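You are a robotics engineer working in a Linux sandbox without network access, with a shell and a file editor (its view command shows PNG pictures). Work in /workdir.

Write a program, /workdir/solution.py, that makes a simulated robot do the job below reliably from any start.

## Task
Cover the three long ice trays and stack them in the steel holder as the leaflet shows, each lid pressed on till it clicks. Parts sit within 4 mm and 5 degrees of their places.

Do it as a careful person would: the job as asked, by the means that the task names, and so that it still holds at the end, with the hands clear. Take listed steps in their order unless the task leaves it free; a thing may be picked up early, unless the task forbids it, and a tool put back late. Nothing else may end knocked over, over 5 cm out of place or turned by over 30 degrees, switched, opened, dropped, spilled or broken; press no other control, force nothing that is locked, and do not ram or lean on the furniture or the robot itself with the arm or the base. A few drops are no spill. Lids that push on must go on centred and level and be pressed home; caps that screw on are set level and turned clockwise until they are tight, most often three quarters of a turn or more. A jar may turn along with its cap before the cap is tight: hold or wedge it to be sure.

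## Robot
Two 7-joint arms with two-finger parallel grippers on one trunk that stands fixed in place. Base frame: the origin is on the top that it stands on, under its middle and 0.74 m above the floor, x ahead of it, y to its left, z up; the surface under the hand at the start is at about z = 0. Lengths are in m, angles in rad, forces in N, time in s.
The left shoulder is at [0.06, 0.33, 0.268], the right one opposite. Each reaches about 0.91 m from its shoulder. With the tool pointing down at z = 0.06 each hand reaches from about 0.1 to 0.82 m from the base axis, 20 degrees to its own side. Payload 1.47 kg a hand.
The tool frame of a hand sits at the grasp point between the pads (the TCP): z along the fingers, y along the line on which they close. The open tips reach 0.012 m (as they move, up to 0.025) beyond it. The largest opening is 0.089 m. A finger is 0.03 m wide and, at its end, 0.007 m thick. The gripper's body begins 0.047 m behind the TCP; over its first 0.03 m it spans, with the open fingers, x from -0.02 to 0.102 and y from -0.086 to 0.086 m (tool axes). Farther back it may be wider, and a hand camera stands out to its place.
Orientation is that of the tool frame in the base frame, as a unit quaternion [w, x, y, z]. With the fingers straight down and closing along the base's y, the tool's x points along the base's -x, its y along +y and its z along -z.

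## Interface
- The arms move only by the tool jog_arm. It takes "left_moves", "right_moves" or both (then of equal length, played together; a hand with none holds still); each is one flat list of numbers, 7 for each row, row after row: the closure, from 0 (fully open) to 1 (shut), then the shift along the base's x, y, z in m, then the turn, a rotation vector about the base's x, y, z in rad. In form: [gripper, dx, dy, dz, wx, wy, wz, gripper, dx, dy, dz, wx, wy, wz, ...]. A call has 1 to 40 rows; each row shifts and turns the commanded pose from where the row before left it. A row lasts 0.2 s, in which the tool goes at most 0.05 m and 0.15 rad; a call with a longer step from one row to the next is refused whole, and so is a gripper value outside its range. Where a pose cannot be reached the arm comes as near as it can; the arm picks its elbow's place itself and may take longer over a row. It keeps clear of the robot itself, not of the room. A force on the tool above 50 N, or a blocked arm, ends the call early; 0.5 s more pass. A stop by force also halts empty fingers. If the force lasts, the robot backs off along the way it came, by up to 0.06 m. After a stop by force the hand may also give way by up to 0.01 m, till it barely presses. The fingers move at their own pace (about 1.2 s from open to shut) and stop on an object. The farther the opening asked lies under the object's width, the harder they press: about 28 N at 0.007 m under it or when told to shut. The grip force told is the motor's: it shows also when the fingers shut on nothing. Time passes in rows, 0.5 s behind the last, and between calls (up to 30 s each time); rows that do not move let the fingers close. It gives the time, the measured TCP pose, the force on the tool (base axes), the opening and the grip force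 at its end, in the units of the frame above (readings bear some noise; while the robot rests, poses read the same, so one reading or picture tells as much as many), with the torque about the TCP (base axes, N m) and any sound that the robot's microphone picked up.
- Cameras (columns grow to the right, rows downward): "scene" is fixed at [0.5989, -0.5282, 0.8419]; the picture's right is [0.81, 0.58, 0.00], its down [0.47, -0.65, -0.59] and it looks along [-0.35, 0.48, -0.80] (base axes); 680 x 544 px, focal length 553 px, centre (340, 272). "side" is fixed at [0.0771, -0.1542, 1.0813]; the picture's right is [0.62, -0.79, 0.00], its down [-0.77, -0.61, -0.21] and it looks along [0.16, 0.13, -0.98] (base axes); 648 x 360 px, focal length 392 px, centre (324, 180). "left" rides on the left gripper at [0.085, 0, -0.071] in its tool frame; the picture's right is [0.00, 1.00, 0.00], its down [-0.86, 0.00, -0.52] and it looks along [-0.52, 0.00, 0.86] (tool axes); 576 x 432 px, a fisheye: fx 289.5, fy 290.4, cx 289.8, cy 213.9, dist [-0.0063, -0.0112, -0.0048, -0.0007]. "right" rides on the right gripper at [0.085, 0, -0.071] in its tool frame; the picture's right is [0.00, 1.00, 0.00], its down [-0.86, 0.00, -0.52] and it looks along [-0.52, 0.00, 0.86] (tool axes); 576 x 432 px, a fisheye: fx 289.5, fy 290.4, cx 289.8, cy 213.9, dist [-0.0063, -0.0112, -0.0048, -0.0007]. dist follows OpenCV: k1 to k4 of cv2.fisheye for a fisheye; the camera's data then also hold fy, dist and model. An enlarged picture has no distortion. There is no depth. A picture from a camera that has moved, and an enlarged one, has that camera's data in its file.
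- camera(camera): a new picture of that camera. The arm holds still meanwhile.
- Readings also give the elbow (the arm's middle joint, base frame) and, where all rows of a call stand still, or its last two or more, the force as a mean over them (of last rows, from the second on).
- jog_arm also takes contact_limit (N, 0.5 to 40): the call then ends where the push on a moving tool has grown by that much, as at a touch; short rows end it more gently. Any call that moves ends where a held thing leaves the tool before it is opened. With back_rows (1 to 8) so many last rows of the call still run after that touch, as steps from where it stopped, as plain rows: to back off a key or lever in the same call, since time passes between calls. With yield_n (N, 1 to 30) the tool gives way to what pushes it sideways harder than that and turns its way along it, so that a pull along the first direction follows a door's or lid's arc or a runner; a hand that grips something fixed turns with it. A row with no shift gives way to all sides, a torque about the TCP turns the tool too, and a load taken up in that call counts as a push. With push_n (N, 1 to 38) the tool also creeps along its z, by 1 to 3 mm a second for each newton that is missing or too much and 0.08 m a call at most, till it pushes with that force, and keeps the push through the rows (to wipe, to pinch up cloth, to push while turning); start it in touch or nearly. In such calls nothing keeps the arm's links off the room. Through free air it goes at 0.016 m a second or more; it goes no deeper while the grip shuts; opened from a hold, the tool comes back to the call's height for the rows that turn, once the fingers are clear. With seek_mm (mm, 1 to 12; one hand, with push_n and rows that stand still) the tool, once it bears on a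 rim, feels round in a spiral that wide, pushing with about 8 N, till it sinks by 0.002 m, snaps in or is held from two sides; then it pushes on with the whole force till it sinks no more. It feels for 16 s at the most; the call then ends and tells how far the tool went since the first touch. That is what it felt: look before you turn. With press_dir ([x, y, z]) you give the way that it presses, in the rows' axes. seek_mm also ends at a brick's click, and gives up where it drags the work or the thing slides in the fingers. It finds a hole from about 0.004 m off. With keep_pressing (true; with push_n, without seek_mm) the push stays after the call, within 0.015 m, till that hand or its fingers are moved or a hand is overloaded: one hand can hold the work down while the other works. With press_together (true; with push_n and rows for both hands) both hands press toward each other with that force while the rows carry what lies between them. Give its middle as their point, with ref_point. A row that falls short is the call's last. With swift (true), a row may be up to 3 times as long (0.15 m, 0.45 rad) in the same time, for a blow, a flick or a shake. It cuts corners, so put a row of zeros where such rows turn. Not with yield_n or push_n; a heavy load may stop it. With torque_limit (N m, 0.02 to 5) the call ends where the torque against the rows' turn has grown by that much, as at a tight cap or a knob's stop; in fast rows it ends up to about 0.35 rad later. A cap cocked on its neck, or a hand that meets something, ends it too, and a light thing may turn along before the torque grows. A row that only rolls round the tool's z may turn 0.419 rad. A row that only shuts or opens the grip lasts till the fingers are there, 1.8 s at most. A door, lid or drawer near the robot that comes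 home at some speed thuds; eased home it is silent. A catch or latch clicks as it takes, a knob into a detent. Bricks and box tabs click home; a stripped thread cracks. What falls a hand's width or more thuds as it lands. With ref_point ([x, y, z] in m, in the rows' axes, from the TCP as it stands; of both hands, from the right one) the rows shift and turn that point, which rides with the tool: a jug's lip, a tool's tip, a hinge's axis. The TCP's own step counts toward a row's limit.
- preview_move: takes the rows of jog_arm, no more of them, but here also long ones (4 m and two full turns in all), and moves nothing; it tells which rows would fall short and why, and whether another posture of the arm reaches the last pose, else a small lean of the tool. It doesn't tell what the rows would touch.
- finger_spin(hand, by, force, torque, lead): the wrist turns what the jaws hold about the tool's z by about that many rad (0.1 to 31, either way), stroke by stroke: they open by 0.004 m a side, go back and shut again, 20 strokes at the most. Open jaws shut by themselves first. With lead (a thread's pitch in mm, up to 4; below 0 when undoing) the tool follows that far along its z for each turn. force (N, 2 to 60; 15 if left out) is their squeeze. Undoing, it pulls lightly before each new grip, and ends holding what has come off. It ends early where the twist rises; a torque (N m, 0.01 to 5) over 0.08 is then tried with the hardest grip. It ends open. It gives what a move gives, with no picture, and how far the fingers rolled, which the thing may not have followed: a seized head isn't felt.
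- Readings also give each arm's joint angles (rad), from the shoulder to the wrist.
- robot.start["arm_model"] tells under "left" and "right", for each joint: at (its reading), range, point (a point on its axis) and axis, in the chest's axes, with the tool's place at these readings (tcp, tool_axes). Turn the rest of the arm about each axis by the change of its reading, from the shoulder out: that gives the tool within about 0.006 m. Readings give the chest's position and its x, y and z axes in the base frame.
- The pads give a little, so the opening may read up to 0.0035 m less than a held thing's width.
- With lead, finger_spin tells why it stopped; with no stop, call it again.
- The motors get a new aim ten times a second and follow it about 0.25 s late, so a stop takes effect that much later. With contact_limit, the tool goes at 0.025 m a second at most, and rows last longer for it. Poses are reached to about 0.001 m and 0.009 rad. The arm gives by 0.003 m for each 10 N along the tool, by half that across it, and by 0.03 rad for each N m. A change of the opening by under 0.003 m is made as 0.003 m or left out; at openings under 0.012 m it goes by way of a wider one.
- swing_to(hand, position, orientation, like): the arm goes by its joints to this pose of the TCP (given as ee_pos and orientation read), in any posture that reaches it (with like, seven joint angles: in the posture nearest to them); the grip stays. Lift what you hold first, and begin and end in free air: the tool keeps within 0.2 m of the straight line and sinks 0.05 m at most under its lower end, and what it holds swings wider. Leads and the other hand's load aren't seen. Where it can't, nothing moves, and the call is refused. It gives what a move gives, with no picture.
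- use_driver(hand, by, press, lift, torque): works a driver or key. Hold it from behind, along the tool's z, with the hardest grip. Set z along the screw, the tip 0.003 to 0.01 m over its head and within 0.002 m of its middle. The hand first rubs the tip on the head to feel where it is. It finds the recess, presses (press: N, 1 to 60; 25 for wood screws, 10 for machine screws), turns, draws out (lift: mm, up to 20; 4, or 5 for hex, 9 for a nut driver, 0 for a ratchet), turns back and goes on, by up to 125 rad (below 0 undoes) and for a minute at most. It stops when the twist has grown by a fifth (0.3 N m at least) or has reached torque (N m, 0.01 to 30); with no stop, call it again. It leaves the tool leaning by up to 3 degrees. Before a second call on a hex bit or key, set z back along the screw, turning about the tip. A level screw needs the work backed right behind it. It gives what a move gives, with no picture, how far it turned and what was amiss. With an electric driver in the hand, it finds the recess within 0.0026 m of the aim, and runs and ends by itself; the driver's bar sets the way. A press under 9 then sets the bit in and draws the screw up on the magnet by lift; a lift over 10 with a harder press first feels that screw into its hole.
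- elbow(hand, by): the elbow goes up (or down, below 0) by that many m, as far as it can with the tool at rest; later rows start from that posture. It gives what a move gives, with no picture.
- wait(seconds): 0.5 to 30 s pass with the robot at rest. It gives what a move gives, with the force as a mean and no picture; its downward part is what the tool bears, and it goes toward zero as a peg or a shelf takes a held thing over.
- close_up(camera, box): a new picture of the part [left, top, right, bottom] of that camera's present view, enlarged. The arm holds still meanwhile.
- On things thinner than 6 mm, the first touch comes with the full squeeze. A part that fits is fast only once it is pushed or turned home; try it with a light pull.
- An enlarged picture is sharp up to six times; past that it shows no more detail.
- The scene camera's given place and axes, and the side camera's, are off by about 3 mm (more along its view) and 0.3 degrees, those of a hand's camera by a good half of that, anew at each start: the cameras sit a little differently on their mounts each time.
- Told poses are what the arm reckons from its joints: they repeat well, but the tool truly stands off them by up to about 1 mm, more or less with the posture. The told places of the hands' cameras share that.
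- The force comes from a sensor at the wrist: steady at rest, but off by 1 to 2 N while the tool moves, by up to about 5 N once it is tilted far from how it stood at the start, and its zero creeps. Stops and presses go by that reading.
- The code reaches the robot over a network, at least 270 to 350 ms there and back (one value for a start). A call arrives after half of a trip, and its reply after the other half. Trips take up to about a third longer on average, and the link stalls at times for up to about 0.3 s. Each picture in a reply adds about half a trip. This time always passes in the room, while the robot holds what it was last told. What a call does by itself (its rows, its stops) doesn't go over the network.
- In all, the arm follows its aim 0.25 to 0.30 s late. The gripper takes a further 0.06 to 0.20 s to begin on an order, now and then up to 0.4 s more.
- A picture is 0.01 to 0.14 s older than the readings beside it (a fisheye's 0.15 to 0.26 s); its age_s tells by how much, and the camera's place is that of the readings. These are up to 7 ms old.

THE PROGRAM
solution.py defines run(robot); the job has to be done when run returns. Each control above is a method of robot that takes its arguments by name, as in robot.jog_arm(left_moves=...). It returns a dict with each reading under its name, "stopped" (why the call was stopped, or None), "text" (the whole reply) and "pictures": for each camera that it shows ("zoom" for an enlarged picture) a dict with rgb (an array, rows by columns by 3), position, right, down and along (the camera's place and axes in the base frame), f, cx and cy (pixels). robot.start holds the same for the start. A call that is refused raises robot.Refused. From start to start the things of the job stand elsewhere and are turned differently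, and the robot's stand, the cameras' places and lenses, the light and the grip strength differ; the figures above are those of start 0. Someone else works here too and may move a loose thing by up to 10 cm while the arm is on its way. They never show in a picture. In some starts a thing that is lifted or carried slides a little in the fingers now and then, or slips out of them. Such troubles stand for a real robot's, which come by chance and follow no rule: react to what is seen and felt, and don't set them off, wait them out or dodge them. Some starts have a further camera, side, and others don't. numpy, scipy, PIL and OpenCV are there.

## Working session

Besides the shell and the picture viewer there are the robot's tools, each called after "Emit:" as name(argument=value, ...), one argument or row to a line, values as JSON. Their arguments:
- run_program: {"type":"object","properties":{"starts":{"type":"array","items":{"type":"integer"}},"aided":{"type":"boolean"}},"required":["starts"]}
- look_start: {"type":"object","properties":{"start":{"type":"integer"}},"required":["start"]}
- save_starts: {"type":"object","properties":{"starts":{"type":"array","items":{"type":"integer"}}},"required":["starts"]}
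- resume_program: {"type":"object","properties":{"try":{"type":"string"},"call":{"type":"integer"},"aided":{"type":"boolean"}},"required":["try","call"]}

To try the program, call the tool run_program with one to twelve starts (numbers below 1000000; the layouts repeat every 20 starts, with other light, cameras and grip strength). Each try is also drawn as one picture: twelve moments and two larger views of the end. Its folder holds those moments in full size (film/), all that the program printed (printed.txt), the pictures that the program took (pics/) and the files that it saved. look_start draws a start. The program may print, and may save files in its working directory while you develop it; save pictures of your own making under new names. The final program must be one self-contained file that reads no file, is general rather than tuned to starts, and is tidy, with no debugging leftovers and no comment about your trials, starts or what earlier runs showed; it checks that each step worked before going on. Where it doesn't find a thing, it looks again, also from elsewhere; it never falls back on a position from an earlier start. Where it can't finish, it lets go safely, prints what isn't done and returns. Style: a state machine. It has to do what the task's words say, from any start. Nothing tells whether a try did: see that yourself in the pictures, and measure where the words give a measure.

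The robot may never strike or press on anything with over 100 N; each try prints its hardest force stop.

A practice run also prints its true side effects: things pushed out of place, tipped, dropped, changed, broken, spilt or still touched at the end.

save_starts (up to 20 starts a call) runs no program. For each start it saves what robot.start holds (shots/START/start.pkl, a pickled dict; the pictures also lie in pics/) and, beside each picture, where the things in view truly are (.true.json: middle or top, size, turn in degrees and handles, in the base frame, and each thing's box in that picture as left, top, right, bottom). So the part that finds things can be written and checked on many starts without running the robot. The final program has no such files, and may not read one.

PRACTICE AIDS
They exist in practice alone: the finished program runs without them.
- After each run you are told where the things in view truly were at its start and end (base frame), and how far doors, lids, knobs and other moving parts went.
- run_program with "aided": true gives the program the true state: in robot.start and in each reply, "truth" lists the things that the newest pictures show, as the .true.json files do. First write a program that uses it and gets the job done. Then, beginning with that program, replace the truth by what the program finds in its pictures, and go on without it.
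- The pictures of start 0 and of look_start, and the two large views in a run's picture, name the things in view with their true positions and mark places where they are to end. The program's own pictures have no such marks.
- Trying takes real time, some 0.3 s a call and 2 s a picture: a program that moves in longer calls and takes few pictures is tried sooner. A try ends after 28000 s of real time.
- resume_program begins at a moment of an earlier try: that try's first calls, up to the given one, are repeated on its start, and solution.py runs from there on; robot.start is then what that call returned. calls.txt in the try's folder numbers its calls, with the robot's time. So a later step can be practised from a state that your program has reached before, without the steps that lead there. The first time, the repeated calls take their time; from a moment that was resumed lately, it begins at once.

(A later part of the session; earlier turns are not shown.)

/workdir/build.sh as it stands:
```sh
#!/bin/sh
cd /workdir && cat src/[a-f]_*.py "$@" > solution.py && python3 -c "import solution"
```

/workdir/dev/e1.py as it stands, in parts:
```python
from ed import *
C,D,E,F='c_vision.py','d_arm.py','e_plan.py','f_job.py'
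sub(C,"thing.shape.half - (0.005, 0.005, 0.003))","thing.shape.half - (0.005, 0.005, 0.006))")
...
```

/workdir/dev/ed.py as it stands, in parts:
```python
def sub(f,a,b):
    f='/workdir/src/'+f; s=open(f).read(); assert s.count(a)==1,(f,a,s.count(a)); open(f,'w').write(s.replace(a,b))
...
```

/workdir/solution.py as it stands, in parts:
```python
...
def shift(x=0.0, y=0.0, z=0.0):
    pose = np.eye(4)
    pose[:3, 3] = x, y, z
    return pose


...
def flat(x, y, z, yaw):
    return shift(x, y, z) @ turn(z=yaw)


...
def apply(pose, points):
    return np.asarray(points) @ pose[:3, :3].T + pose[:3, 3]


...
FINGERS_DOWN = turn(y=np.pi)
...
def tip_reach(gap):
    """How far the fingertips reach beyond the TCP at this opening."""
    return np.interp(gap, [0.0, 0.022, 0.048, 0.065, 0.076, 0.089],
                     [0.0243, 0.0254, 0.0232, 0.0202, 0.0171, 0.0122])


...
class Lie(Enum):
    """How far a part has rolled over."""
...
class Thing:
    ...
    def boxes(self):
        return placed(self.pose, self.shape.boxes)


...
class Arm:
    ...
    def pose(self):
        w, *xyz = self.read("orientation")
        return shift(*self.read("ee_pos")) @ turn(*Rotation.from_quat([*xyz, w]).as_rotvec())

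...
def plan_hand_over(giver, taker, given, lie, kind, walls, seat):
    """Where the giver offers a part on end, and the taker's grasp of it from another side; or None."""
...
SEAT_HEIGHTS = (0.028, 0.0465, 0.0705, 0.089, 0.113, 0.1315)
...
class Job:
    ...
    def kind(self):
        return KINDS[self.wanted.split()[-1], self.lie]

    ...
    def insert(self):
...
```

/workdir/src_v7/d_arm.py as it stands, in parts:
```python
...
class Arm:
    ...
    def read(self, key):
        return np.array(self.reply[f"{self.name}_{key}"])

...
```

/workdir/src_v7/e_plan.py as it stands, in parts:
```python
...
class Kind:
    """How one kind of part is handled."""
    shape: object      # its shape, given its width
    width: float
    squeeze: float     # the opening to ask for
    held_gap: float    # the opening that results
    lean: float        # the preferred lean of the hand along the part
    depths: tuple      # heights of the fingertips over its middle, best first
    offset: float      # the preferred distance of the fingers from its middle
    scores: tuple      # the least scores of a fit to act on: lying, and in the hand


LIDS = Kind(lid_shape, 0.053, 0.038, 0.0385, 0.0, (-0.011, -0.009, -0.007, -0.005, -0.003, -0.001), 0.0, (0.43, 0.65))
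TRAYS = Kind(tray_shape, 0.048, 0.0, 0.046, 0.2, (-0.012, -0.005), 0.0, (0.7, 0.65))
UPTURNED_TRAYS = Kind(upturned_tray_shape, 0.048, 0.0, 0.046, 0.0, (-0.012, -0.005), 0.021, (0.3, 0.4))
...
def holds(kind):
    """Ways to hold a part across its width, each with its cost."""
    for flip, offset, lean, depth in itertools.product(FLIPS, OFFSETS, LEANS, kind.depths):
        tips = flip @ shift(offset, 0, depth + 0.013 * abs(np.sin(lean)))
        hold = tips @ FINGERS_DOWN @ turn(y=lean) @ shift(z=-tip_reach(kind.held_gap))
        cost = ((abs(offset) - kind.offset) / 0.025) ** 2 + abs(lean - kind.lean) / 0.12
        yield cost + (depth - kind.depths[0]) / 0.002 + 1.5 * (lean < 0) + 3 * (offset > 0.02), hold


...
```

```bash
cd /workdir && cat > dev/t20.py <<'E'
import glob,re
for f in sorted(glob.glob('/workdir/runs/*/printed.txt')):
    L=open(f).read().split('\n')
    for i,l in enumerate(L):
        m=re.match(r'\s+grasp (\w+) off \[\s*(\S+)\s+\S+\s+(\S+?)\s*\] lean (\S+) open (\S+) (\w+) ?(\w*)',l)
        if not m: continue
        k=[x for x in L[:i] if x.startswith('[')][-1].split()[-1]
        if int(k)%2 or abs(float(m[2]))<3: continue
        best=(0,''); tr=''
        for x in L[i+1:i+80]:
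            if 'grasp' in x or 'set_down' in x or 'recover' in x: break
            if 'fit_held' in x or 'measure_hold' in x:
                s=float(x.split()[2])
                if s>best[0]: best=(s,re.sub(' +',' ',x.split('moved')[1].split('ERR')[0]))
            if re.match(r'[a-z_]+: ',x): tr=x
        print(f.split('/')[-2],k,m.groups(),best,tr[:50])
E
python dev/t20.py; python dev/t11.py 035 021
```

```text
017_start21 4 ('left', '13.9', '-10.', '0.20', '0.069', 'True', 'strain') (0.91, ' [-0.1 0.6 0.1 -0.4 -0.2 -0.2] ') 
017_start23 4 ('left', '13.9', '-10.', '0.20', '0.069', 'True', 'strain') (0.9, ' [-0.8 0. -5.9 -0. -4.5 0.1] ') 
019_start33 4 ('left', '13.9', '-10.', '0.20', '0.069', 'True', 'strain') (0.85, ' [ 2.6 -1.4 0. -0. 0. -0.3] ') insert: the teal tray did not go down into the hol
019_start34 4 ('left', '-14.1', '-11.3', '0.10', '0.069', 'True', 'strain') (0.89, ' [ 0.4 0.7 0.2 -0.5 -0.7 -0. ] ') 
019_start36 4 ('left', '-14.', '-12.6', '-0.00', '0.069', 'True', 'strain') (0.92, ' [-0.1 0.5 0.4 -0.4 -0.9 -0. ] ') 
019_start37 4 ('left', '-14.1', '-10.', '0.20', '0.069', 'True', 'strain') (0.91, ' [-0.6 0.2 0.3 -0.2 -0.2 -0. ] ') 
020_start38 4 ('left', '13.9', '-10.', '0.20', '0.069', 'True', 'strain') (0.92, ' [-0.2 0.7 0.6 -0.5 -0.2 -0.1] ') 
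020_start39 4 ('left', '-14.', '-12.6', '-0.00', '0.069', 'True', 'strain') (0.88, ' [ 0.7 0.2 1.3 -0.1 -0.6 -0.1] ') 
020_start43 4 ('left', '13.9', '-10.', '0.20', '0.069', 'True', 'strain') (0.9, ' [-0.4 -0.4 1. 0.3 0. -0. ] ') 
021_start53 4 ('left', '13.9', '-10.', '0.20', '0.069', 'True', 'strain') (0.92, ' [-0.6 -0.1 -5.6 0.1 -4. -0.1] ') 
021_start54 4 ('left', '-14.1', '-11.3', '0.10', '0.069', 'True', 'strain') (0, '') pick: the part slipped out of the fingers
021_start54 4 ('left', '-30.1', '-11.3', '0.10', '0.069', 'True', 'strain') (0.91, ' [-0. 0. -0.5 -0. -0.3 -0.1] ') 
021_start56 4 ('left', '-14.', '-12.6', '-0.00', '0.069', 'True', 'strain') (0.91, ' [ 0.2 0.6 0. -0.3 -0.3 -0.1] ') 
021_start57 4 ('left', '-14.1', '-10.', '0.20', '0.069', 'True', 'strain') (0.94, ' [ 0.3 -0.7 0.9 0.5 -0.5 -0. ] ') 
022_start49 0 ('right', '-30.', '12.', '-0.00', '0.061', 'True', 'strain') (0, '') pick: the fingers missed the black tray
022_start49 0 ('right', '-30.', '12.', '-0.00', '0.061', 'True', 'strain') (0, '') plan: no black tray is to be seen
022_start49 0 ('right', '-30.', '12.', '-0.00', '0.061', 'True', 'strain') (0, '') pick: the fingers missed the black tray
022_start49 0 ('right', '-30.', '12.', '-0.00', '0.061', 'True', 'strain') (0, '') plan: no black tray is to be seen
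022_start49 0 ('right', '-30.', '-12.', '-0.00', '0.061', 'True', 'strain') (0, '') pick: the fingers missed the black tray
023_start49 0 ('right', '-30.', '-12.6', '-0.00', '0.069', 'True', 'UPTURNED') (0.9, ' [ 0.4 -0.1 -1.8 0.1 0.2 -0. ] ') 
025_start48 2 ('left', '13.9', '-10.', '0.20', '0.069', 'True', 'UPRIGHT') (0, '') pick: dev
025_start48 2 ('right', '-30.', '12.', '-0.00', '0.061', 'True', 'ON_SIDE') (0.99, ' [-0.7 0.1 -0.8 -0.1 0.6 0.2] ') 
025_start48 4 ('right', '-30.', '12.', '-0.00', '0.061', 'True', 'ON_SIDE') (0.76, ' [ 0.4 -0.6 4.9 0.5 -0.5 -0.1] ') hand_over: the other hand missed the teal tray
025_start51 2 ('right', '-30.', '12.', '-0.00', '0.061', 'True', 'ON_SIDE') (0, '') approach: the red tray is not where it was
025_start51 2 ('right', '-30.', '12.', '-0.00', '0.061', 'True', 'ON_SIDE') (0.99, ' [-1. 0.1 -0.8 -0.1 0.1 -0.1] ') 
025_start51 4 ('right', '-30.', '12.', '-0.00', '0.061', 'True', 'ON_SIDE') (0.96, ' [-3.5 -0.1 -1.3 0.1 0.5 0.1] ') 
025_start55 2 ('right', '-30.', '12.', '-0.00', '0.061', 'True', 'ON_SIDE') (0.86, ' [-1.4 0.6 -2.1 -0.4 0.7 -1. ] ') 
025_start55 4 ('right', '-30.', '12.', '-0.00', '0.061', 'True', 'ON_SIDE') (0, '') approach: the teal tray is not where it was
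025_start55 4 ('right', '-30.', '12.', '-0.00', '0.061', 'True', 'ON_SIDE') (0.93, ' [ 1.5 0.3 1.6 -0.2 1.1 -0.1] ') 
028_start40 4 ('left', '-45.', '-8.1', '-0.30', '0.061', 'True', 'ON_SIDE') (0, '') approach: the teal tray is not where it was
028_start40 4 ('left', '-60.', '-6.3', '-0.45', '0.048', 'False', 'ON_SIDE') (0, '') approach: the teal tray is not where it was
028_start40 4 ('left', '-30.', '-6.3', '-0.45', '0.061', 'True', 'ON_SIDE') (0, '') approach: the teal tray is not where it was
028_start40 4 ('left', '-60.', '-6.3', '-0.45', '0.048', 'False', 'ON_SIDE') (0, '') approach: the teal tray is not where it was
028_start40 4 ('left', '-45.', '-8.1', '-0.30', '0.061', 'True', 'ON_SIDE') (0.81, ' [ 4.6 0.6 -12.6 -0.2 -1.3 0.2] ') carry: the part slipped out of the fingers
028_start40 4 ('right', '-30.', '-12.6', '-0.00', '0.069', 'True', 'UPTURNED') (0.86, ' [ 2.4 -0.3 -3. 0.2 0.3 -0. ] ') 
028_start41 4 ('left', '-45.', '12.', '-0.00', '0.061', 'True', 'ON_SIDE') (0.47, ' [-0.8 -0. 0.9 0. -0.2 -0. ] ') hand_over: the teal tray does not show in the hand
028_start41 4 ('left', '-30.', '-12.', '-0.00', '0.061', 'True', 'ON_SIDE') (0.93, ' [ 1.2 -0.4 1. 0.3 0.1 0.3] ') 
028_start42 0 ('left', '-30.', '-12.', '-0.00', '0.061', 'True', 'ON_SIDE') (0.87, ' [ 1.8 -0.3 -0.2 0.3 0.2 0. ] ') hand_over: the part slipped out of the fingers
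028_start42 0 ('left', '-30.', '-12.', '-0.00', '0.061', 'True', 'ON_SIDE') (0.88, ' [ 3.3 0.3 -4.5 -0.2 -3.4 -0.1] ') carry: the part slipped out of the fingers
028_start43 0 ('left', '-13.9', '10.7', '-0.15', '0.069', 'True', 'UPTURNED') (0.64, ' [-2.4 -0.1 9.1 0. -2.9 -0. ] ') hand_over: the black tray does not show in the han
028_start43 0 ('left', '-30.', '-12.6', '-0.00', '0.069', 'True', 'UPTURNED') (0.92, ' [ 1.5 -0.1 -0.9 0.1 -3.8 -0.3] ') carry: the black tray has shifted too far in the f
028_start44 4 ('left', '-30.', '12.6', '-0.00', '0.069', 'True', 'UPTURNED') (0, '') hand_over: the part slipped out of the fingers
028_start44 4 ('left', '-14.', '12.6', '-0.00', '0.069', 'True', 'UPTURNED') (0.88, ' [ 4.1 0.1 -0.3 -0.1 -2.3 0.1] ') hand_over: the teal tray does not show in the hand
028_start44 4 ('right', '-30.', '-12.6', '-0.00', '0.069', 'True', 'UPTURNED') (0.96, ' [ -1.8 -0.7 -10.5 0.6 -3.9 0.1] ') 
028_start45 2 ('left', '13.9', '-10.', '0.20', '0.069', 'True', 'UPRIGHT') (0.92, ' [-0.7 -0.1 -0.9 0. -0.4 0.1] ') 
028_start47 2 ('left', '-14.1', '10.', '0.20', '0.069', 'True', 'UPRIGHT') (0.95, ' [ 0.4 -0.2 -0.1 0.2 0. 0. ] ') insert: the part slipped out of the fingers
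029_start41 2 ('left', '-21.', '-12.', '-0.00', '0.061', 'True', 'ON_SIDE') (0, '') pick: the fingers met something
029_start41 2 ('left', '14.', '-12.6', '-0.00', '0.069', 'True', 'UPTURNED') (0.92, ' [-1.1 -0.4 -3.7 0.3 2.1 0.1] ') 
029_start41 4 ('right', '-21.', '12.6', '-0.00', '0.062', 'True', 'UPTURNED') (0.85, ' [-0.9 -0.2 -4.7 0.1 0.1 -0.1] ') 
029_start42 4 ('left', '-21.', '-12.', '-0.00', '0.061', 'True', 'ON_SIDE') (0.94, ' [ 3.7 0.2 -3.7 -0.2 3. -0.1] ') 
029_start43 2 ('left', '-21.', '-12.', '-0.00', '0.061', 'True', 'ON_SIDE') (0.87, ' [ 2.1 0. 0.3 -0. 0.7 -0. ] ') hand_over: the other hand missed the red tray
029_start43 2 ('left', '-21.', '-12.6', '-0.00', '0.069', 'True', 'UPTURNED') (0.93, ' [-0.4 -0. 3.1 0. -3.6 0.1] ') 
029_start43 4 ('left', '13.9', '-10.', '0.20', '0.069', 'True', 'UPRIGHT') (0.95, ' [ 1.3 0.2 -24.5 -0.1 -15.2 0.1] ') 
029_start48 2 ('left', '-21.', '-12.', '-0.00', '0.061', 'True', 'ON_SIDE') (0.9, ' [ 2.9 0.3 -5.8 -0.2 4.3 0.1] ') 
031_start43 4 ('left', '13.9', '-10.', '0.20', '0.069', 'True', 'UPRIGHT') (0.89, ' [-0.9 0.3 1.1 -0.2 -0.2 0. ] ') carry: the part slipped out of the fingers
031_start43 4 ('left', '-21.', '-12.', '-0.00', '0.061', 'True', 'ON_SIDE') (0.94, ' [ 6.6 -0.3 -1.9 0.3 0.3 0.1] ') 
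031_start48 2 ('left', '-21.', '-12.6', '-0.00', '0.069', 'True', 'UPTURNED') (0.98, ' [ 4.9 0.1 -4. -0. 0.7 -0.1] ') 
031_start49 4 ('left', '-21.', '12.6', '-0.00', '0.069', 'True', 'UPTURNED') (0.94, ' [-1.6 0.4 -1.8 -0.2 0.6 0.2] ') 
031_start53 4 ('left', '13.9', '-10.', '0.20', '0.069', 'True', 'UPRIGHT') (0.91, ' [ 0.3 0.3 0.4 -0.2 0.3 0. ] ') 
031_start56 4 ('left', '-14.', '-12.6', '-0.00', '0.069', 'True', 'UPRIGHT') (0.87, ' [-0.1 0.1 0.4 -0. -0.7 -0.2] ') 
035_start58 4 ('left', '13.9', '-10.', '0.20', '0.069', 'True', 'UPRIGHT') (0.33, ' [ 0. -0.2 -17.7 0.2 -1.2 0.2] ') carry: the teal tray does not show in the hand as 
035_start59 4 ('left', '-14.', '-12.6', '-0.00', '0.069', 'True', 'UPRIGHT') (0.26, ' [ 2.1 0. 1.3 -0. -0. -0. ] ') carry: the teal tray does not show in the hand as 
035_start63 4 ('left', '13.9', '-10.', '0.20', '0.069', 'True', 'UPRIGHT') (0.9, ' [-0.7 -0. -7.6 0. -4.7 0.1] ') 
035_start58 6 2 1 l0/-10/0.2/69 r21/-10/-0.0/74 l0/-10/0.2/69 r0/-10/-0.0/74 l13/-10/0.2/69 r0/-8/-0.0/74
035_start59 6 2 1 l0/-10/0.2/62 r0/-7/0.1/74 l0/-10/0.2/69 r0/-2/-0.0/74 l14/-12/-0.0/69 r14/-8/-0.0/74
035_start60 6 2 1 l0/-10/0.2/69 r21/-10/-0.0/74 l0/-10/0.2/69 r0/-10/-0.0/74 l0/-10/0.2/69 r21/-4/-0.0/74
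035_start61 6 2 1 l0/-10/0.2/69 r21/-10/-0.0/74 l0/-10/0.2/69 r0/-10/-0.0/74 l0/-8/0.3/69 l0/-4/-0.0/74
035_start62 6 2 1 l0/-10/0.2/69 r30/-8/-0.0/74 l0/-10/0.2/69 r0/-6/0.2/74 l0/-10/0.2/69 r14/-5/0.1/74
035_start63 5 2 1 l0/-10/0.2/69 r21/-10/-0.0/74 l0/-10/0.2/69 r0/-6/0.3/74 l13/-10/0.2/69 NONE
035_start64 6 2 1 l0/-10/0.2/69 r21/-10/-0.0/74 l0/-10/0.2/69 r0/-10/-0.0/74 l0/-10/0.2/69 r13/-7/-0.3/74
035_start65 6 2 1 l0/-10/0.2/69 r0/-9/0.1/74 l0/-10/0.2/69 r14/-10/-0.0/67 l0/-10/0.2/69 r0/-3/-0.3/74
035_start66 6 2 1 l0/-10/0.2/69 r21/-10/-0.0/74 l0/-10/0.2/69 r0/-10/-0.0/74 l0/-10/0.2/69 r0/-8/-0.0/74
035_start67 6 2 1 l0/-10/0.2/69 r21/-10/-0.0/74 l0/-10/0.2/69 r0/-10/-0.0/74 l0/-10/0.2/69 r45/-10/-0.0/74
035_start68 6 2 1 l0/-10/0.2/69 r0/-9/0.1/74 l0/-10/0.2/69 r0/-8/-0.0/74 l0/-10/0.2/69 r14/-8/-0.0/74
035_start69 6 2 1 l0/-10/0.2/69 r21/-10/-0.0/74 l0/-10/0.2/69 r21/-10/-0.0/74 l0/-10/0.2/69 r0/-10/-0.0/74
021_start46 6 2 1 l0/-10/0.2/69 r21/-10/-0.0/74 l0/-10/0.2/69 r0/-10/-0.0/74 l0/-10/0.2/69 r0/-10/-0.0/74
021_start47 6 2 1 l0/-10/0.2/69 r21/-10/-0.0/74 l0/-10/0.2/69 r30/-8/-0.0/74 l0/-10/0.2/69 r14/-3/0.1/74
021_start48 6 2 1 l0/-10/0.2/69 r14/-8/-0.0/74 l0/-10/0.2/69 r0/-8/-0.0/74 l0/-10/0.2/69 r14/-10/-0.0/74
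021_start49 6 2 1 l0/-10/0.2/69 r21/-10/-0.0/74 l0/-10/0.2/69 r21/-10/-0.0/74 l0/-10/0.2/69 r0/-10/-0.0/74
021_start50 6 2 1 l0/-10/0.2/69 r21/-10/-0.0/74 l0/-10/0.2/69 r14/-10/-0.0/74 l0/-10/0.2/69 r14/-10/-0.0/74
021_start51 6 2 1 l0/-10/0.2/69 r21/-10/-0.0/74 l0/-10/0.2/69 r14/-8/-0.0/74 l0/-10/0.2/69 r14/-4/-0.0/74
021_start52 6 2 1 l0/-10/0.2/69 r14/-5/0.1/61 l0/-10/0.2/69 r45/-10/-0.0/74 l0/-10/0.2/69 r14/-6/0.2/74
021_start53 6 2 1 l0/-10/0.2/62 r14/-4/-0.0/61 l0/-10/0.2/69 r0/-10/-0.0/74 l13/-10/0.2/69 l0/-2/-0.0/74
021_start54 6 2 1 l0/-10/0.2/69 r21/-10/-0.0/74 l0/-10/0.2/69 r0/-8/-0.0/74 l14/-11/0.1/69 r0/-5/-0.5/74
021_start55 6 2 1 l0/-10/0.2/69 r21/-10/-0.0/74 l0/-10/0.2/69 r0/-10/-0.0/74 l0/-10/0.2/69 r0/-6/0.3/74
021_start56 6 2 1 l0/-10/0.2/69 r21/-10/-0.0/67 l0/-10/0.2/69 r0/-10/-0.0/74 l14/-12/-0.0/69 r14/-6/0.3/74
021_start57 6 2 1 l0/-10/0.2/69 r21/-10/-0.0/74 l0/-10/0.2/69 r14/-8/-0.0/74 l14/-10/0.2/69 r21/-4/-0.0/74
```

```bash
cd /workdir && awk '{printf "%s:%s:%s ", $1,$2,substr($4,1,4)} END{print ""}' runs/036_start80/calls.txt | cut -c1-6000; ls runs/036_start80/film
```

```text
1:0.2:prev 2:4.1:jog_ 3:4.4:prev 4:8.4:jog_ 5:8.8:clos 6:9.3:clos 7:9.8:prev 8:11.0:jog_ 9:11.3:clos 10:11.8:clos 11:12.4:clos 12:12.9:clos 13:13.5:prev 14:15.6:jog_ 15:15.9:clos 16:16.4:clos 17:16.9:clos 18:17.4:clos 19:17.9:prev 20:21.0:jog_ 21:21.4:clos 22:21.9:clos 23:22.5:clos 24:23.0:clos 25:23.5:prev 26:26.6:jog_ 27:26.9:clos 28:27.4:clos 29:28.0:clos 30:28.5:clos 31:29.2:prev 32:32.2:jog_ 33:32.6:prev 34:33.8:jog_ 35:34.2:clos 36:34.8:clos 37:35.3:clos 38:35.8:clos 39:36.3:prev 40:38.4:jog_ 41:38.8:clos 42:39.3:clos 43:39.8:clos 44:40.4:clos 45:40.9:prev 46:43.4:jog_ 47:43.7:clos 48:44.2:clos 49:44.8:clos 50:45.3:clos 51:45.7:prev 52:48.1:jog_ 53:48.4:clos 54:49.0:clos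 55:49.6:clos 56:50.1:clos 57:50.6:prev 58:53.5:jog_ 59:76.8:prev 60:78.5:jog_ 61:83.1:jog_ 62:83.4:clos 63:86.4:jog_ 64:90.8:jog_ 65:91.2:clos 66:92.5:jog_ 67:96.2:jog_ 68:98.6:jog_ 69:101.1:jog_ 70:101.4:prev 71:101.8:prev 72:105.1:jog_ 73:105.5:clos 74:106.0:clos 75:106.6:prev 76:108.5:jog_ 77:110.3:jog_ 78:111.4:jog_ 79:112.4:jog_ 80:113.5:jog_ 81:113.9:clos 82:120.8:jog_ 83:122.0:jog_ 84:123.1:jog_ 85:124.1:jog_ 86:125.2:jog_ 87:128.8:jog_ 88:130.2:jog_ 89:131.9:jog_ 90:134.4:jog_ 91:134.7:clos 92:135.3:prev 93:139.1:jog_ 94:139.9:prev 95:141.7:jog_ 96:146.2:jog_ 97:146.5:clos 98:150.3:jog_ 99:155.3:jog_ 100:155.6:clos 101:157.1:jog_ 102:160.2:jog_ 103:162.1:jog_ 104:164.7:jog_ 105:165.1:prev 106:165.4:prev 107:168.5:jog_ 108:168.9:clos 109:169.4:clos 110:169.9:prev 111:170.9:jog_ 112:172.7:jog_ 113:174.6:jog_ 114:175.7:jog_ 115:176.7:jog_ 116:177.2:clos 117:183.3:jog_ 118:184.4:jog_ 119:185.5:jog_ 120:186.6:jog_ 121:187.7:jog_ 122:191.4:jog_ 123:192.9:jog_ 124:194.7:jog_ 125:196.6:jog_ 126:198.5:jog_ 127:199.6:jog_ 128:200.7:jog_ 129:202.4:jog_ 130:205.8:jog_ 131:207.4:jog_ 132:209.3:jog_ 133:211.2:jog_ 134:213.6:jog_ 135:214.7:jog_ 136:215.1:prev 137:219.8:jog_ 138:220.2:prev 139:221.9:jog_ 140:225.6:jog_ 141:225.9:clos 142:228.6:jog_ 143:233.1:jog_ 144:233.6:clos 145:234.8:jog_ 146:237.9:jog_ 147:240.3:jog_ 148:242.8:jog_ 149:243.2:prev 150:243.6:prev 151:246.4:jog_ 152:246.8:clos 153:247.5:clos 154:248.1:prev 155:249.1:jog_ 156:251.7:jog_ 157:252.9:jog_ 158:254.0:jog_ 159:255.9:jog_ 160:256.3:clos 161:261.4:jog_ 162:262.5:jog_ 163:263.7:jog_ 164:264.8:jog_ 165:265.9:jog_ 166:269.5:jog_ 167:271.0:jog_ 168:272.8:jog_ 169:274.8:jog_ 170:275.2:clos 171:275.8:prev 172:279.4:jog_ 173:280.1:prev 174:282.3:jog_ 175:287.0:jog_ 176:287.3:clos 177:290.7:jog_ 178:295.7:jog_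 179:296.0:clos 180:297.4:jog_ 181:300.3:jog_ 182:302.7:jog_ 183:305.4:jog_ 184:305.8:prev 185:306.1:prev 186:310.0:jog_ 187:310.4:clos 188:310.9:clos 189:311.4:prev 190:313.4:jog_ 191:315.1:jog_ 192:316.2:jog_ 193:317.3:jog_ 194:318.4:jog_ 195:318.7:clos 196:323.2:jog_ 197:324.3:jog_ 198:325.4:jog_ 199:326.5:jog_ 200:327.6:jog_ 201:331.2:jog_ 202:332.8:jog_ 203:334.5:jog_ 204:336.4:jog_ 205:338.5:jog_ 206:339.7:jog_ 207:341.5:jog_ 208:344.5:jog_ 209:346.1:jog_ 210:348.0:jog_ 211:349.9:jog_ 212:351.9:jog_ 213:353.8:jog_ 214:354.9:jog_ 215:355.2:prev 216:359.9:jog_ 217:360.4:prev 218:362.0:jog_ 219:365.8:jog_ 220:366.1:clos 221:369.4:jog_ 222:373.9:jog_ 223:374.2:clos 224:375.5:jog_ 225:376.6:jog_ 226:379.5:jog_ 227:381.4:jog_ 228:383.9:jog_ 229:384.3:prev 230:384.6:prev 231:387.4:jog_ 232:387.8:clos 233:388.5:clos 234:389.1:prev 235:390.2:jog_ 236:392.7:jog_ 237:393.8:jog_ 238:394.8:jog_ 239:395.9:jog_ 240:396.2:clos 241:400.5:jog_ 242:401.6:jog_ 243:402.6:jog_ 244:403.7:jog_ 245:404.8:jog_ 246:408.4:jog_ 247:409.9:jog_ 248:411.8:jog_ 249:413.5:jog_ 250:413.9:clos 251:414.5:prev 252:418.3:jog_ 253:418.9:prev 254:419.4:prev 255:421.4:jog_ 256:426.4:jog_ 257:426.7:clos 258:429.6:jog_ 259:434.6:jog_ 260:435.0:clos 261:436.3:jog_ 262:439.6:jog_ 263:441.0:jog_ 264:442.9:jog_ 265:445.4:jog_ 266:445.8:prev 267:449.5:jog_ 268:452.0:jog_ 269:452.3:prev 270:453.9:jog_ 271:454.4:clos 272:454.9:clos 273:455.5:clos 274:456.0:clos 275:456.6:prev 276:458.8:jog_ 277:459.2:clos 278:459.8:clos 279:460.2:prev 280:463.6:jog_ 281:463.9:clos 282:464.4:clos 283:465.0:clos 284:465.5:clos 285:466.0:prev 286:467.9:jog_ 287:468.2:clos 288:468.7:clos 289:469.4:clos 290:469.9:clos 291:470.5:prev 292:474.4:jog_ 293:474.8:prev 294:476.3:jog_ 295:476.7:clos 296:477.2:clos 297:477.7:clos 298:478.2:clos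 299:478.7:prev 300:480.9:jog_ 301:481.2:clos 302:481.8:clos 303:482.3:prev 304:484.9:jog_ 305:485.2:clos 306:485.7:clos 307:486.3:clos 308:486.9:clos 309:487.3:prev 310:489.2:jog_ 311:489.6:clos 312:490.1:clos 313:490.6:clos 314:491.1:clos 315:491.6:prev 316:495.6:jog_ 317:510.7:prev 318:513.2:jog_ 319:517.0:jog_ 320:517.3:clos 321:520.1:jog_ 322:525.0:jog_ 323:525.4:clos 324:526.8:jog_ 325:529.6:jog_ 326:531.8:jog_ 327:534.4:jog_ 328:534.9:prev 329:535.3:prev 330:537.6:jog_ 331:538.0:clos 332:538.5:clos 333:539.0:prev 334:540.2:jog_ 335:542.0:jog_ 336:543.2:jog_ 337:544.3:jog_ 338:545.4:jog_ 339:545.7:clos 340:548.0:jog_ 341:549.1:jog_ 342:550.2:jog_ 343:551.4:jog_ 344:552.5:jog_ 345:556.1:jog_ 346:557.6:jog_ 347:559.1:jog_ 348:560.8:jog_ 349:562.5:jog_ 350:563.7:jog_ 351:565.4:jog_ 352:568.4:jog_ 353:569.9:jog_ 354:571.4:jog_ 355:573.3:jog_ 356:574.5:jog_ 357:576.2:jog_ 358:579.2:jog_ 359:580.7:jog_ 360:582.6:jog_ 361:584.5:jog_ 362:586.4:jog_ 363:587.7:jog_ 364:588.9:jog_ 365:589.2:prev 366:592.9:jog_ 
00_0s.png
01_27s.png
02_49s.png
03_96s.png
04_129s.png
05_165s.png
06_195s.png
07_246s.png
08_306s.png
09_380s.png
10_474s.png
11_593s.png
```

View /workdir/runs/036_start80/film.png

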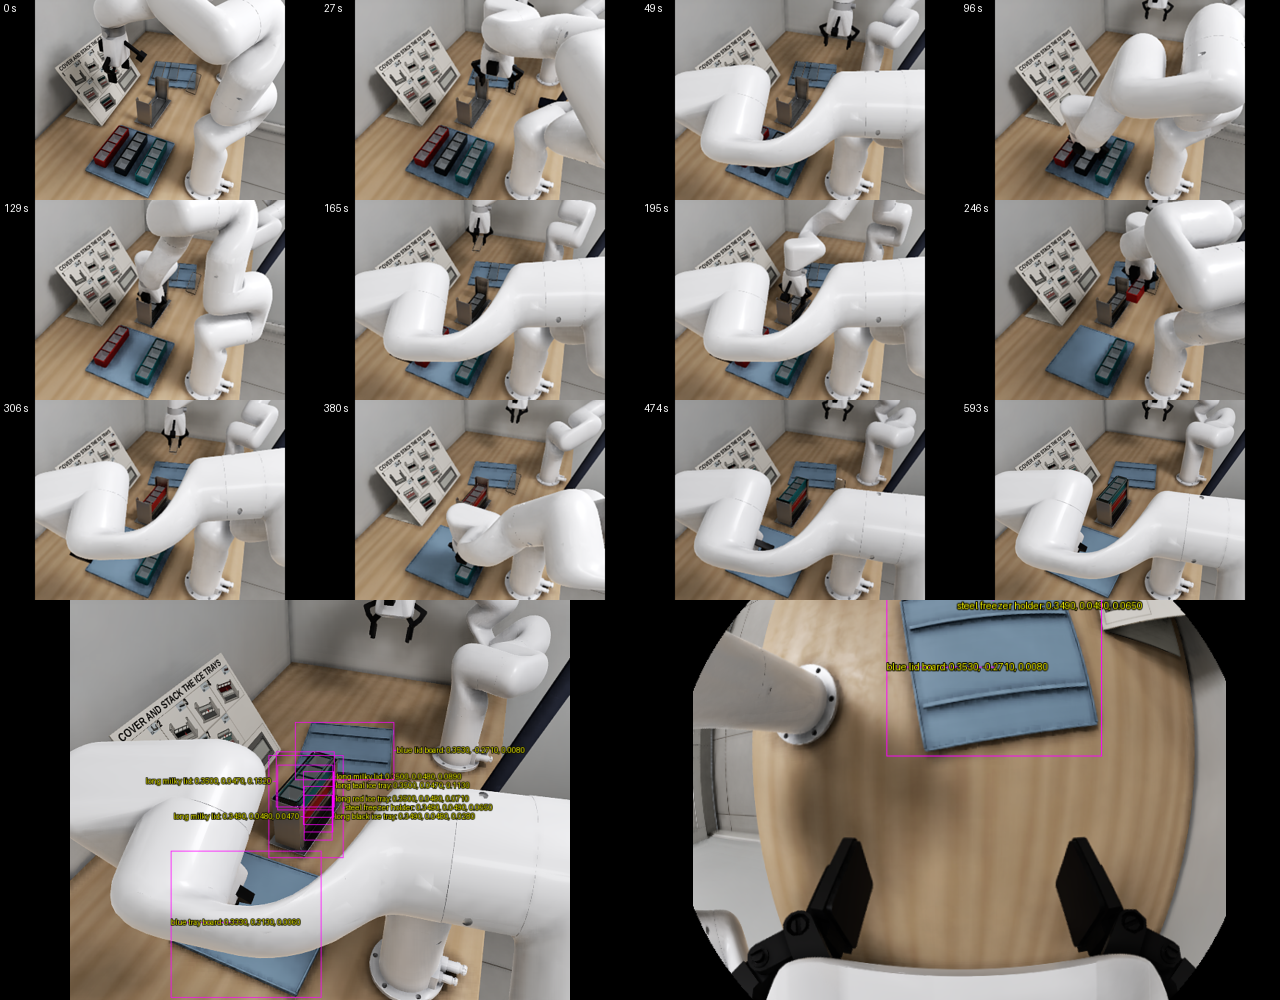

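```bash
cd /workdir && cat > dev/t21.py <<'E'
import sys; sys.path.insert(0,'/workdir')
import solution as S, numpy as np
class R: start={}; Refused=IOError
S.Arm.can_follow=lambda s,t:True
A=[S.Arm(R(),'left'),S.Arm(R(),'right')]
for lie in (S.Lie.ON_SIDE,S.Lie.UPTURNED):
  for off in (-.014,-.021,-.03):
    out=[]
    for yaw in (0,1.5):
      for k in (0,2,4):
        H=S.Thing(S.HOLDER,S.flat(.32,0,0,yaw))
        given=S.shift(off,0,-.012)@S.FINGERS_DOWN@S.shift(z=-S.tip_reach(.046))
        p=S.plan_hand_over(A[0],A[1],given,lie,S.TRAYS,H.boxes(),H.pose@S.shift(z=S.SEAT_HEIGHTS[k]))
        if p is None: out.append(None); continue
        h=p[1].hold; t=S.apply(h,[0,0,.024])*1000; out.append('%d/%d/%.2f'%(t[0],t[2],np.arcsin(h[2,0])))
    print(lie.name,off,*out)
E
python dev/t21.py
cd dev && python - <<'E'
from ed import *
import inspect,ed
print(inspect.getsource(ed))
E
```

```text
ON_SIDE -0.014 None 45/-5/-0.00 13/-6/0.50 None 45/-5/-0.00 13/-6/0.50
ON_SIDE -0.021 45/-3/-0.15 20/-10/0.20 13/-8/0.35 45/-3/-0.15 20/-10/0.20 13/-8/0.35
ON_SIDE -0.03 45/-3/-0.15 13/-10/0.20 13/-10/0.20 45/-3/-0.15 13/-10/0.20 13/-10/0.20
UPTURNED -0.014 45/-3/-0.15 29/-11/0.10 29/-10/0.20 45/-3/-0.15 29/-11/0.10 29/-10/0.20
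UPTURNED -0.021 45/-3/-0.15 20/-10/0.20 13/-8/0.35 45/-3/-0.15 20/-10/0.20 13/-8/0.35
UPTURNED -0.03 45/-3/-0.15 13/-10/0.20 13/-10/0.20 45/-3/-0.15 13/-10/0.20 13/-10/0.20
def sub(f,a,b):
    f='/workdir/src/'+f; s=open(f).read(); assert s.count(a)==1,(f,a,s.count(a)); open(f,'w').write(s.replace(a,b))
def between(f,a,b,new):
    f='/workdir/src/'+f; s=open(f).read(); i=s.index(a); j=s.index(b,i) if b else len(s); open(f,'w').write(s[:i]+new+s[j:])
```

```bash
cd /workdir/dev && python - <<'E'
from ed import *
sub('e_plan.py','''    scores: tuple      # the least scores of a fit to act on: lying, and in the hand
''','''    scores: tuple      # the least scores of a fit to act on: lying, and in the hand
    swing: float = 0   # the cost of holding it off its middle, where its weight may turn it in the fingers
''')
sub('e_plan.py','''0.2, (-0.012, -0.005), 0.0, (0.7, 0.65))''','''0.2, (-0.012, -0.005), 0.0, (0.7, 0.65), swing=2)''')
sub('e_plan.py','''        cost = ((abs(offset) - kind.offset) / 0.025) ** 2 + abs(lean - kind.lean) / 0.12
''','''        cost = ((abs(offset) - kind.offset) / 0.025) ** 2 + kind.swing * (offset != 0) + abs(lean - kind.lean) / 0.12
''')
E
cd .. && ./build.sh && awk 'length>120' solution.py | wc -l && python dev/t21.py && python dev/t11.py 035 021_start5
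```

```text
0
ON_SIDE -0.014 None 45/-5/-0.00 13/-6/0.50 None 45/-5/-0.00 13/-6/0.50
ON_SIDE -0.021 45/-3/-0.15 20/-10/0.20 13/-8/0.35 45/-3/-0.15 20/-10/0.20 13/-8/0.35
ON_SIDE -0.03 45/-3/-0.15 13/-10/0.20 13/-10/0.20 45/-3/-0.15 13/-10/0.20 13/-10/0.20
UPTURNED -0.014 45/-3/-0.15 29/-11/0.10 29/-10/0.20 45/-3/-0.15 29/-11/0.10 29/-10/0.20
UPTURNED -0.021 45/-3/-0.15 20/-10/0.20 13/-8/0.35 45/-3/-0.15 20/-10/0.20 13/-8/0.35
UPTURNED -0.03 45/-3/-0.15 13/-10/0.20 13/-10/0.20 45/-3/-0.15 13/-10/0.20 13/-10/0.20
035_start58 6 2 1 l0/-10/0.2/69 r21/-10/-0.0/74 l0/-10/0.2/69 r0/-10/-0.0/74 l0/-10/0.2/69 r0/-8/-0.0/74
035_start59 6 2 1 l0/-10/0.2/62 r0/-7/0.1/74 l0/-10/0.2/69 r0/-2/-0.0/74 l0/-12/-0.0/69 r14/-8/-0.0/74
035_start60 6 2 1 l0/-10/0.2/69 r21/-10/-0.0/74 l0/-10/0.2/69 r0/-10/-0.0/74 l0/-10/0.2/69 r21/-4/-0.0/74
035_start61 6 2 1 l0/-10/0.2/69 r21/-10/-0.0/74 l0/-10/0.2/69 r0/-10/-0.0/74 l0/-8/0.3/69 l0/-4/-0.0/74
035_start62 6 2 1 l0/-10/0.2/69 r30/-8/-0.0/74 l0/-10/0.2/69 r0/-6/0.2/74 l0/-10/0.2/69 r14/-5/0.1/74
035_start63 5 2 1 l0/-10/0.2/69 r21/-10/-0.0/74 l0/-10/0.2/69 r0/-6/0.3/74 l0/-10/0.2/69 NONE
035_start64 6 2 1 l0/-10/0.2/69 r21/-10/-0.0/74 l0/-10/0.2/69 r0/-10/-0.0/74 l0/-10/0.2/69 r13/-7/-0.3/74
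035_start65 6 2 1 l0/-10/0.2/69 r0/-9/0.1/74 l0/-10/0.2/69 r14/-10/-0.0/67 l0/-10/0.2/69 r0/-3/-0.3/74
035_start66 6 2 1 l0/-10/0.2/69 r21/-10/-0.0/74 l0/-10/0.2/69 r0/-10/-0.0/74 l0/-10/0.2/69 r0/-8/-0.0/74
035_start67 6 2 1 l0/-10/0.2/69 r21/-10/-0.0/74 l0/-10/0.2/69 r0/-10/-0.0/74 l0/-10/0.2/69 r45/-10/-0.0/74
035_start68 6 2 1 l0/-10/0.2/69 r0/-9/0.1/74 l0/-10/0.2/69 r0/-8/-0.0/74 l0/-10/0.2/69 r14/-8/-0.0/74
035_start69 6 2 1 l0/-10/0.2/69 r21/-10/-0.0/74 l0/-10/0.2/69 r21/-10/-0.0/74 l0/-10/0.2/69 r0/-10/-0.0/74
021_start50 6 2 1 l0/-10/0.2/69 r21/-10/-0.0/74 l0/-10/0.2/69 r14/-10/-0.0/74 l0/-10/0.2/69 r14/-10/-0.0/74
021_start51 6 2 1 l0/-10/0.2/69 r21/-10/-0.0/74 l0/-10/0.2/69 r14/-8/-0.0/74 l0/-10/0.2/69 r14/-4/-0.0/74
021_start52 6 2 1 l0/-10/0.2/69 r14/-5/0.1/61 l0/-10/0.2/69 r45/-10/-0.0/74 l0/-10/0.2/69 r14/-6/0.2/74
021_start53 6 2 1 l0/-10/0.2/62 r14/-4/-0.0/61 l0/-10/0.2/69 r0/-10/-0.0/74 l0/-10/0.2/69 l0/-2/-0.0/74
021_start54 6 2 1 l0/-10/0.2/69 r21/-10/-0.0/74 l0/-10/0.2/69 r0/-8/-0.0/74 l0/-12/-0.0/69 r0/-5/-0.5/74
021_start55 6 2 1 l0/-10/0.2/69 r21/-10/-0.0/74 l0/-10/0.2/69 r0/-10/-0.0/74 l0/-10/0.2/69 r0/-6/0.3/74
021_start56 6 2 1 l0/-10/0.2/69 r21/-10/-0.0/67 l0/-10/0.2/69 r0/-10/-0.0/74 l0/-12/-0.0/69 r14/-6/0.3/74
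021_start57 6 2 1 l0/-10/0.2/69 r21/-10/-0.0/74 l0/-10/0.2/69 r14/-8/-0.0/74 l0/-10/0.2/69 r21/-4/-0.0/74
```

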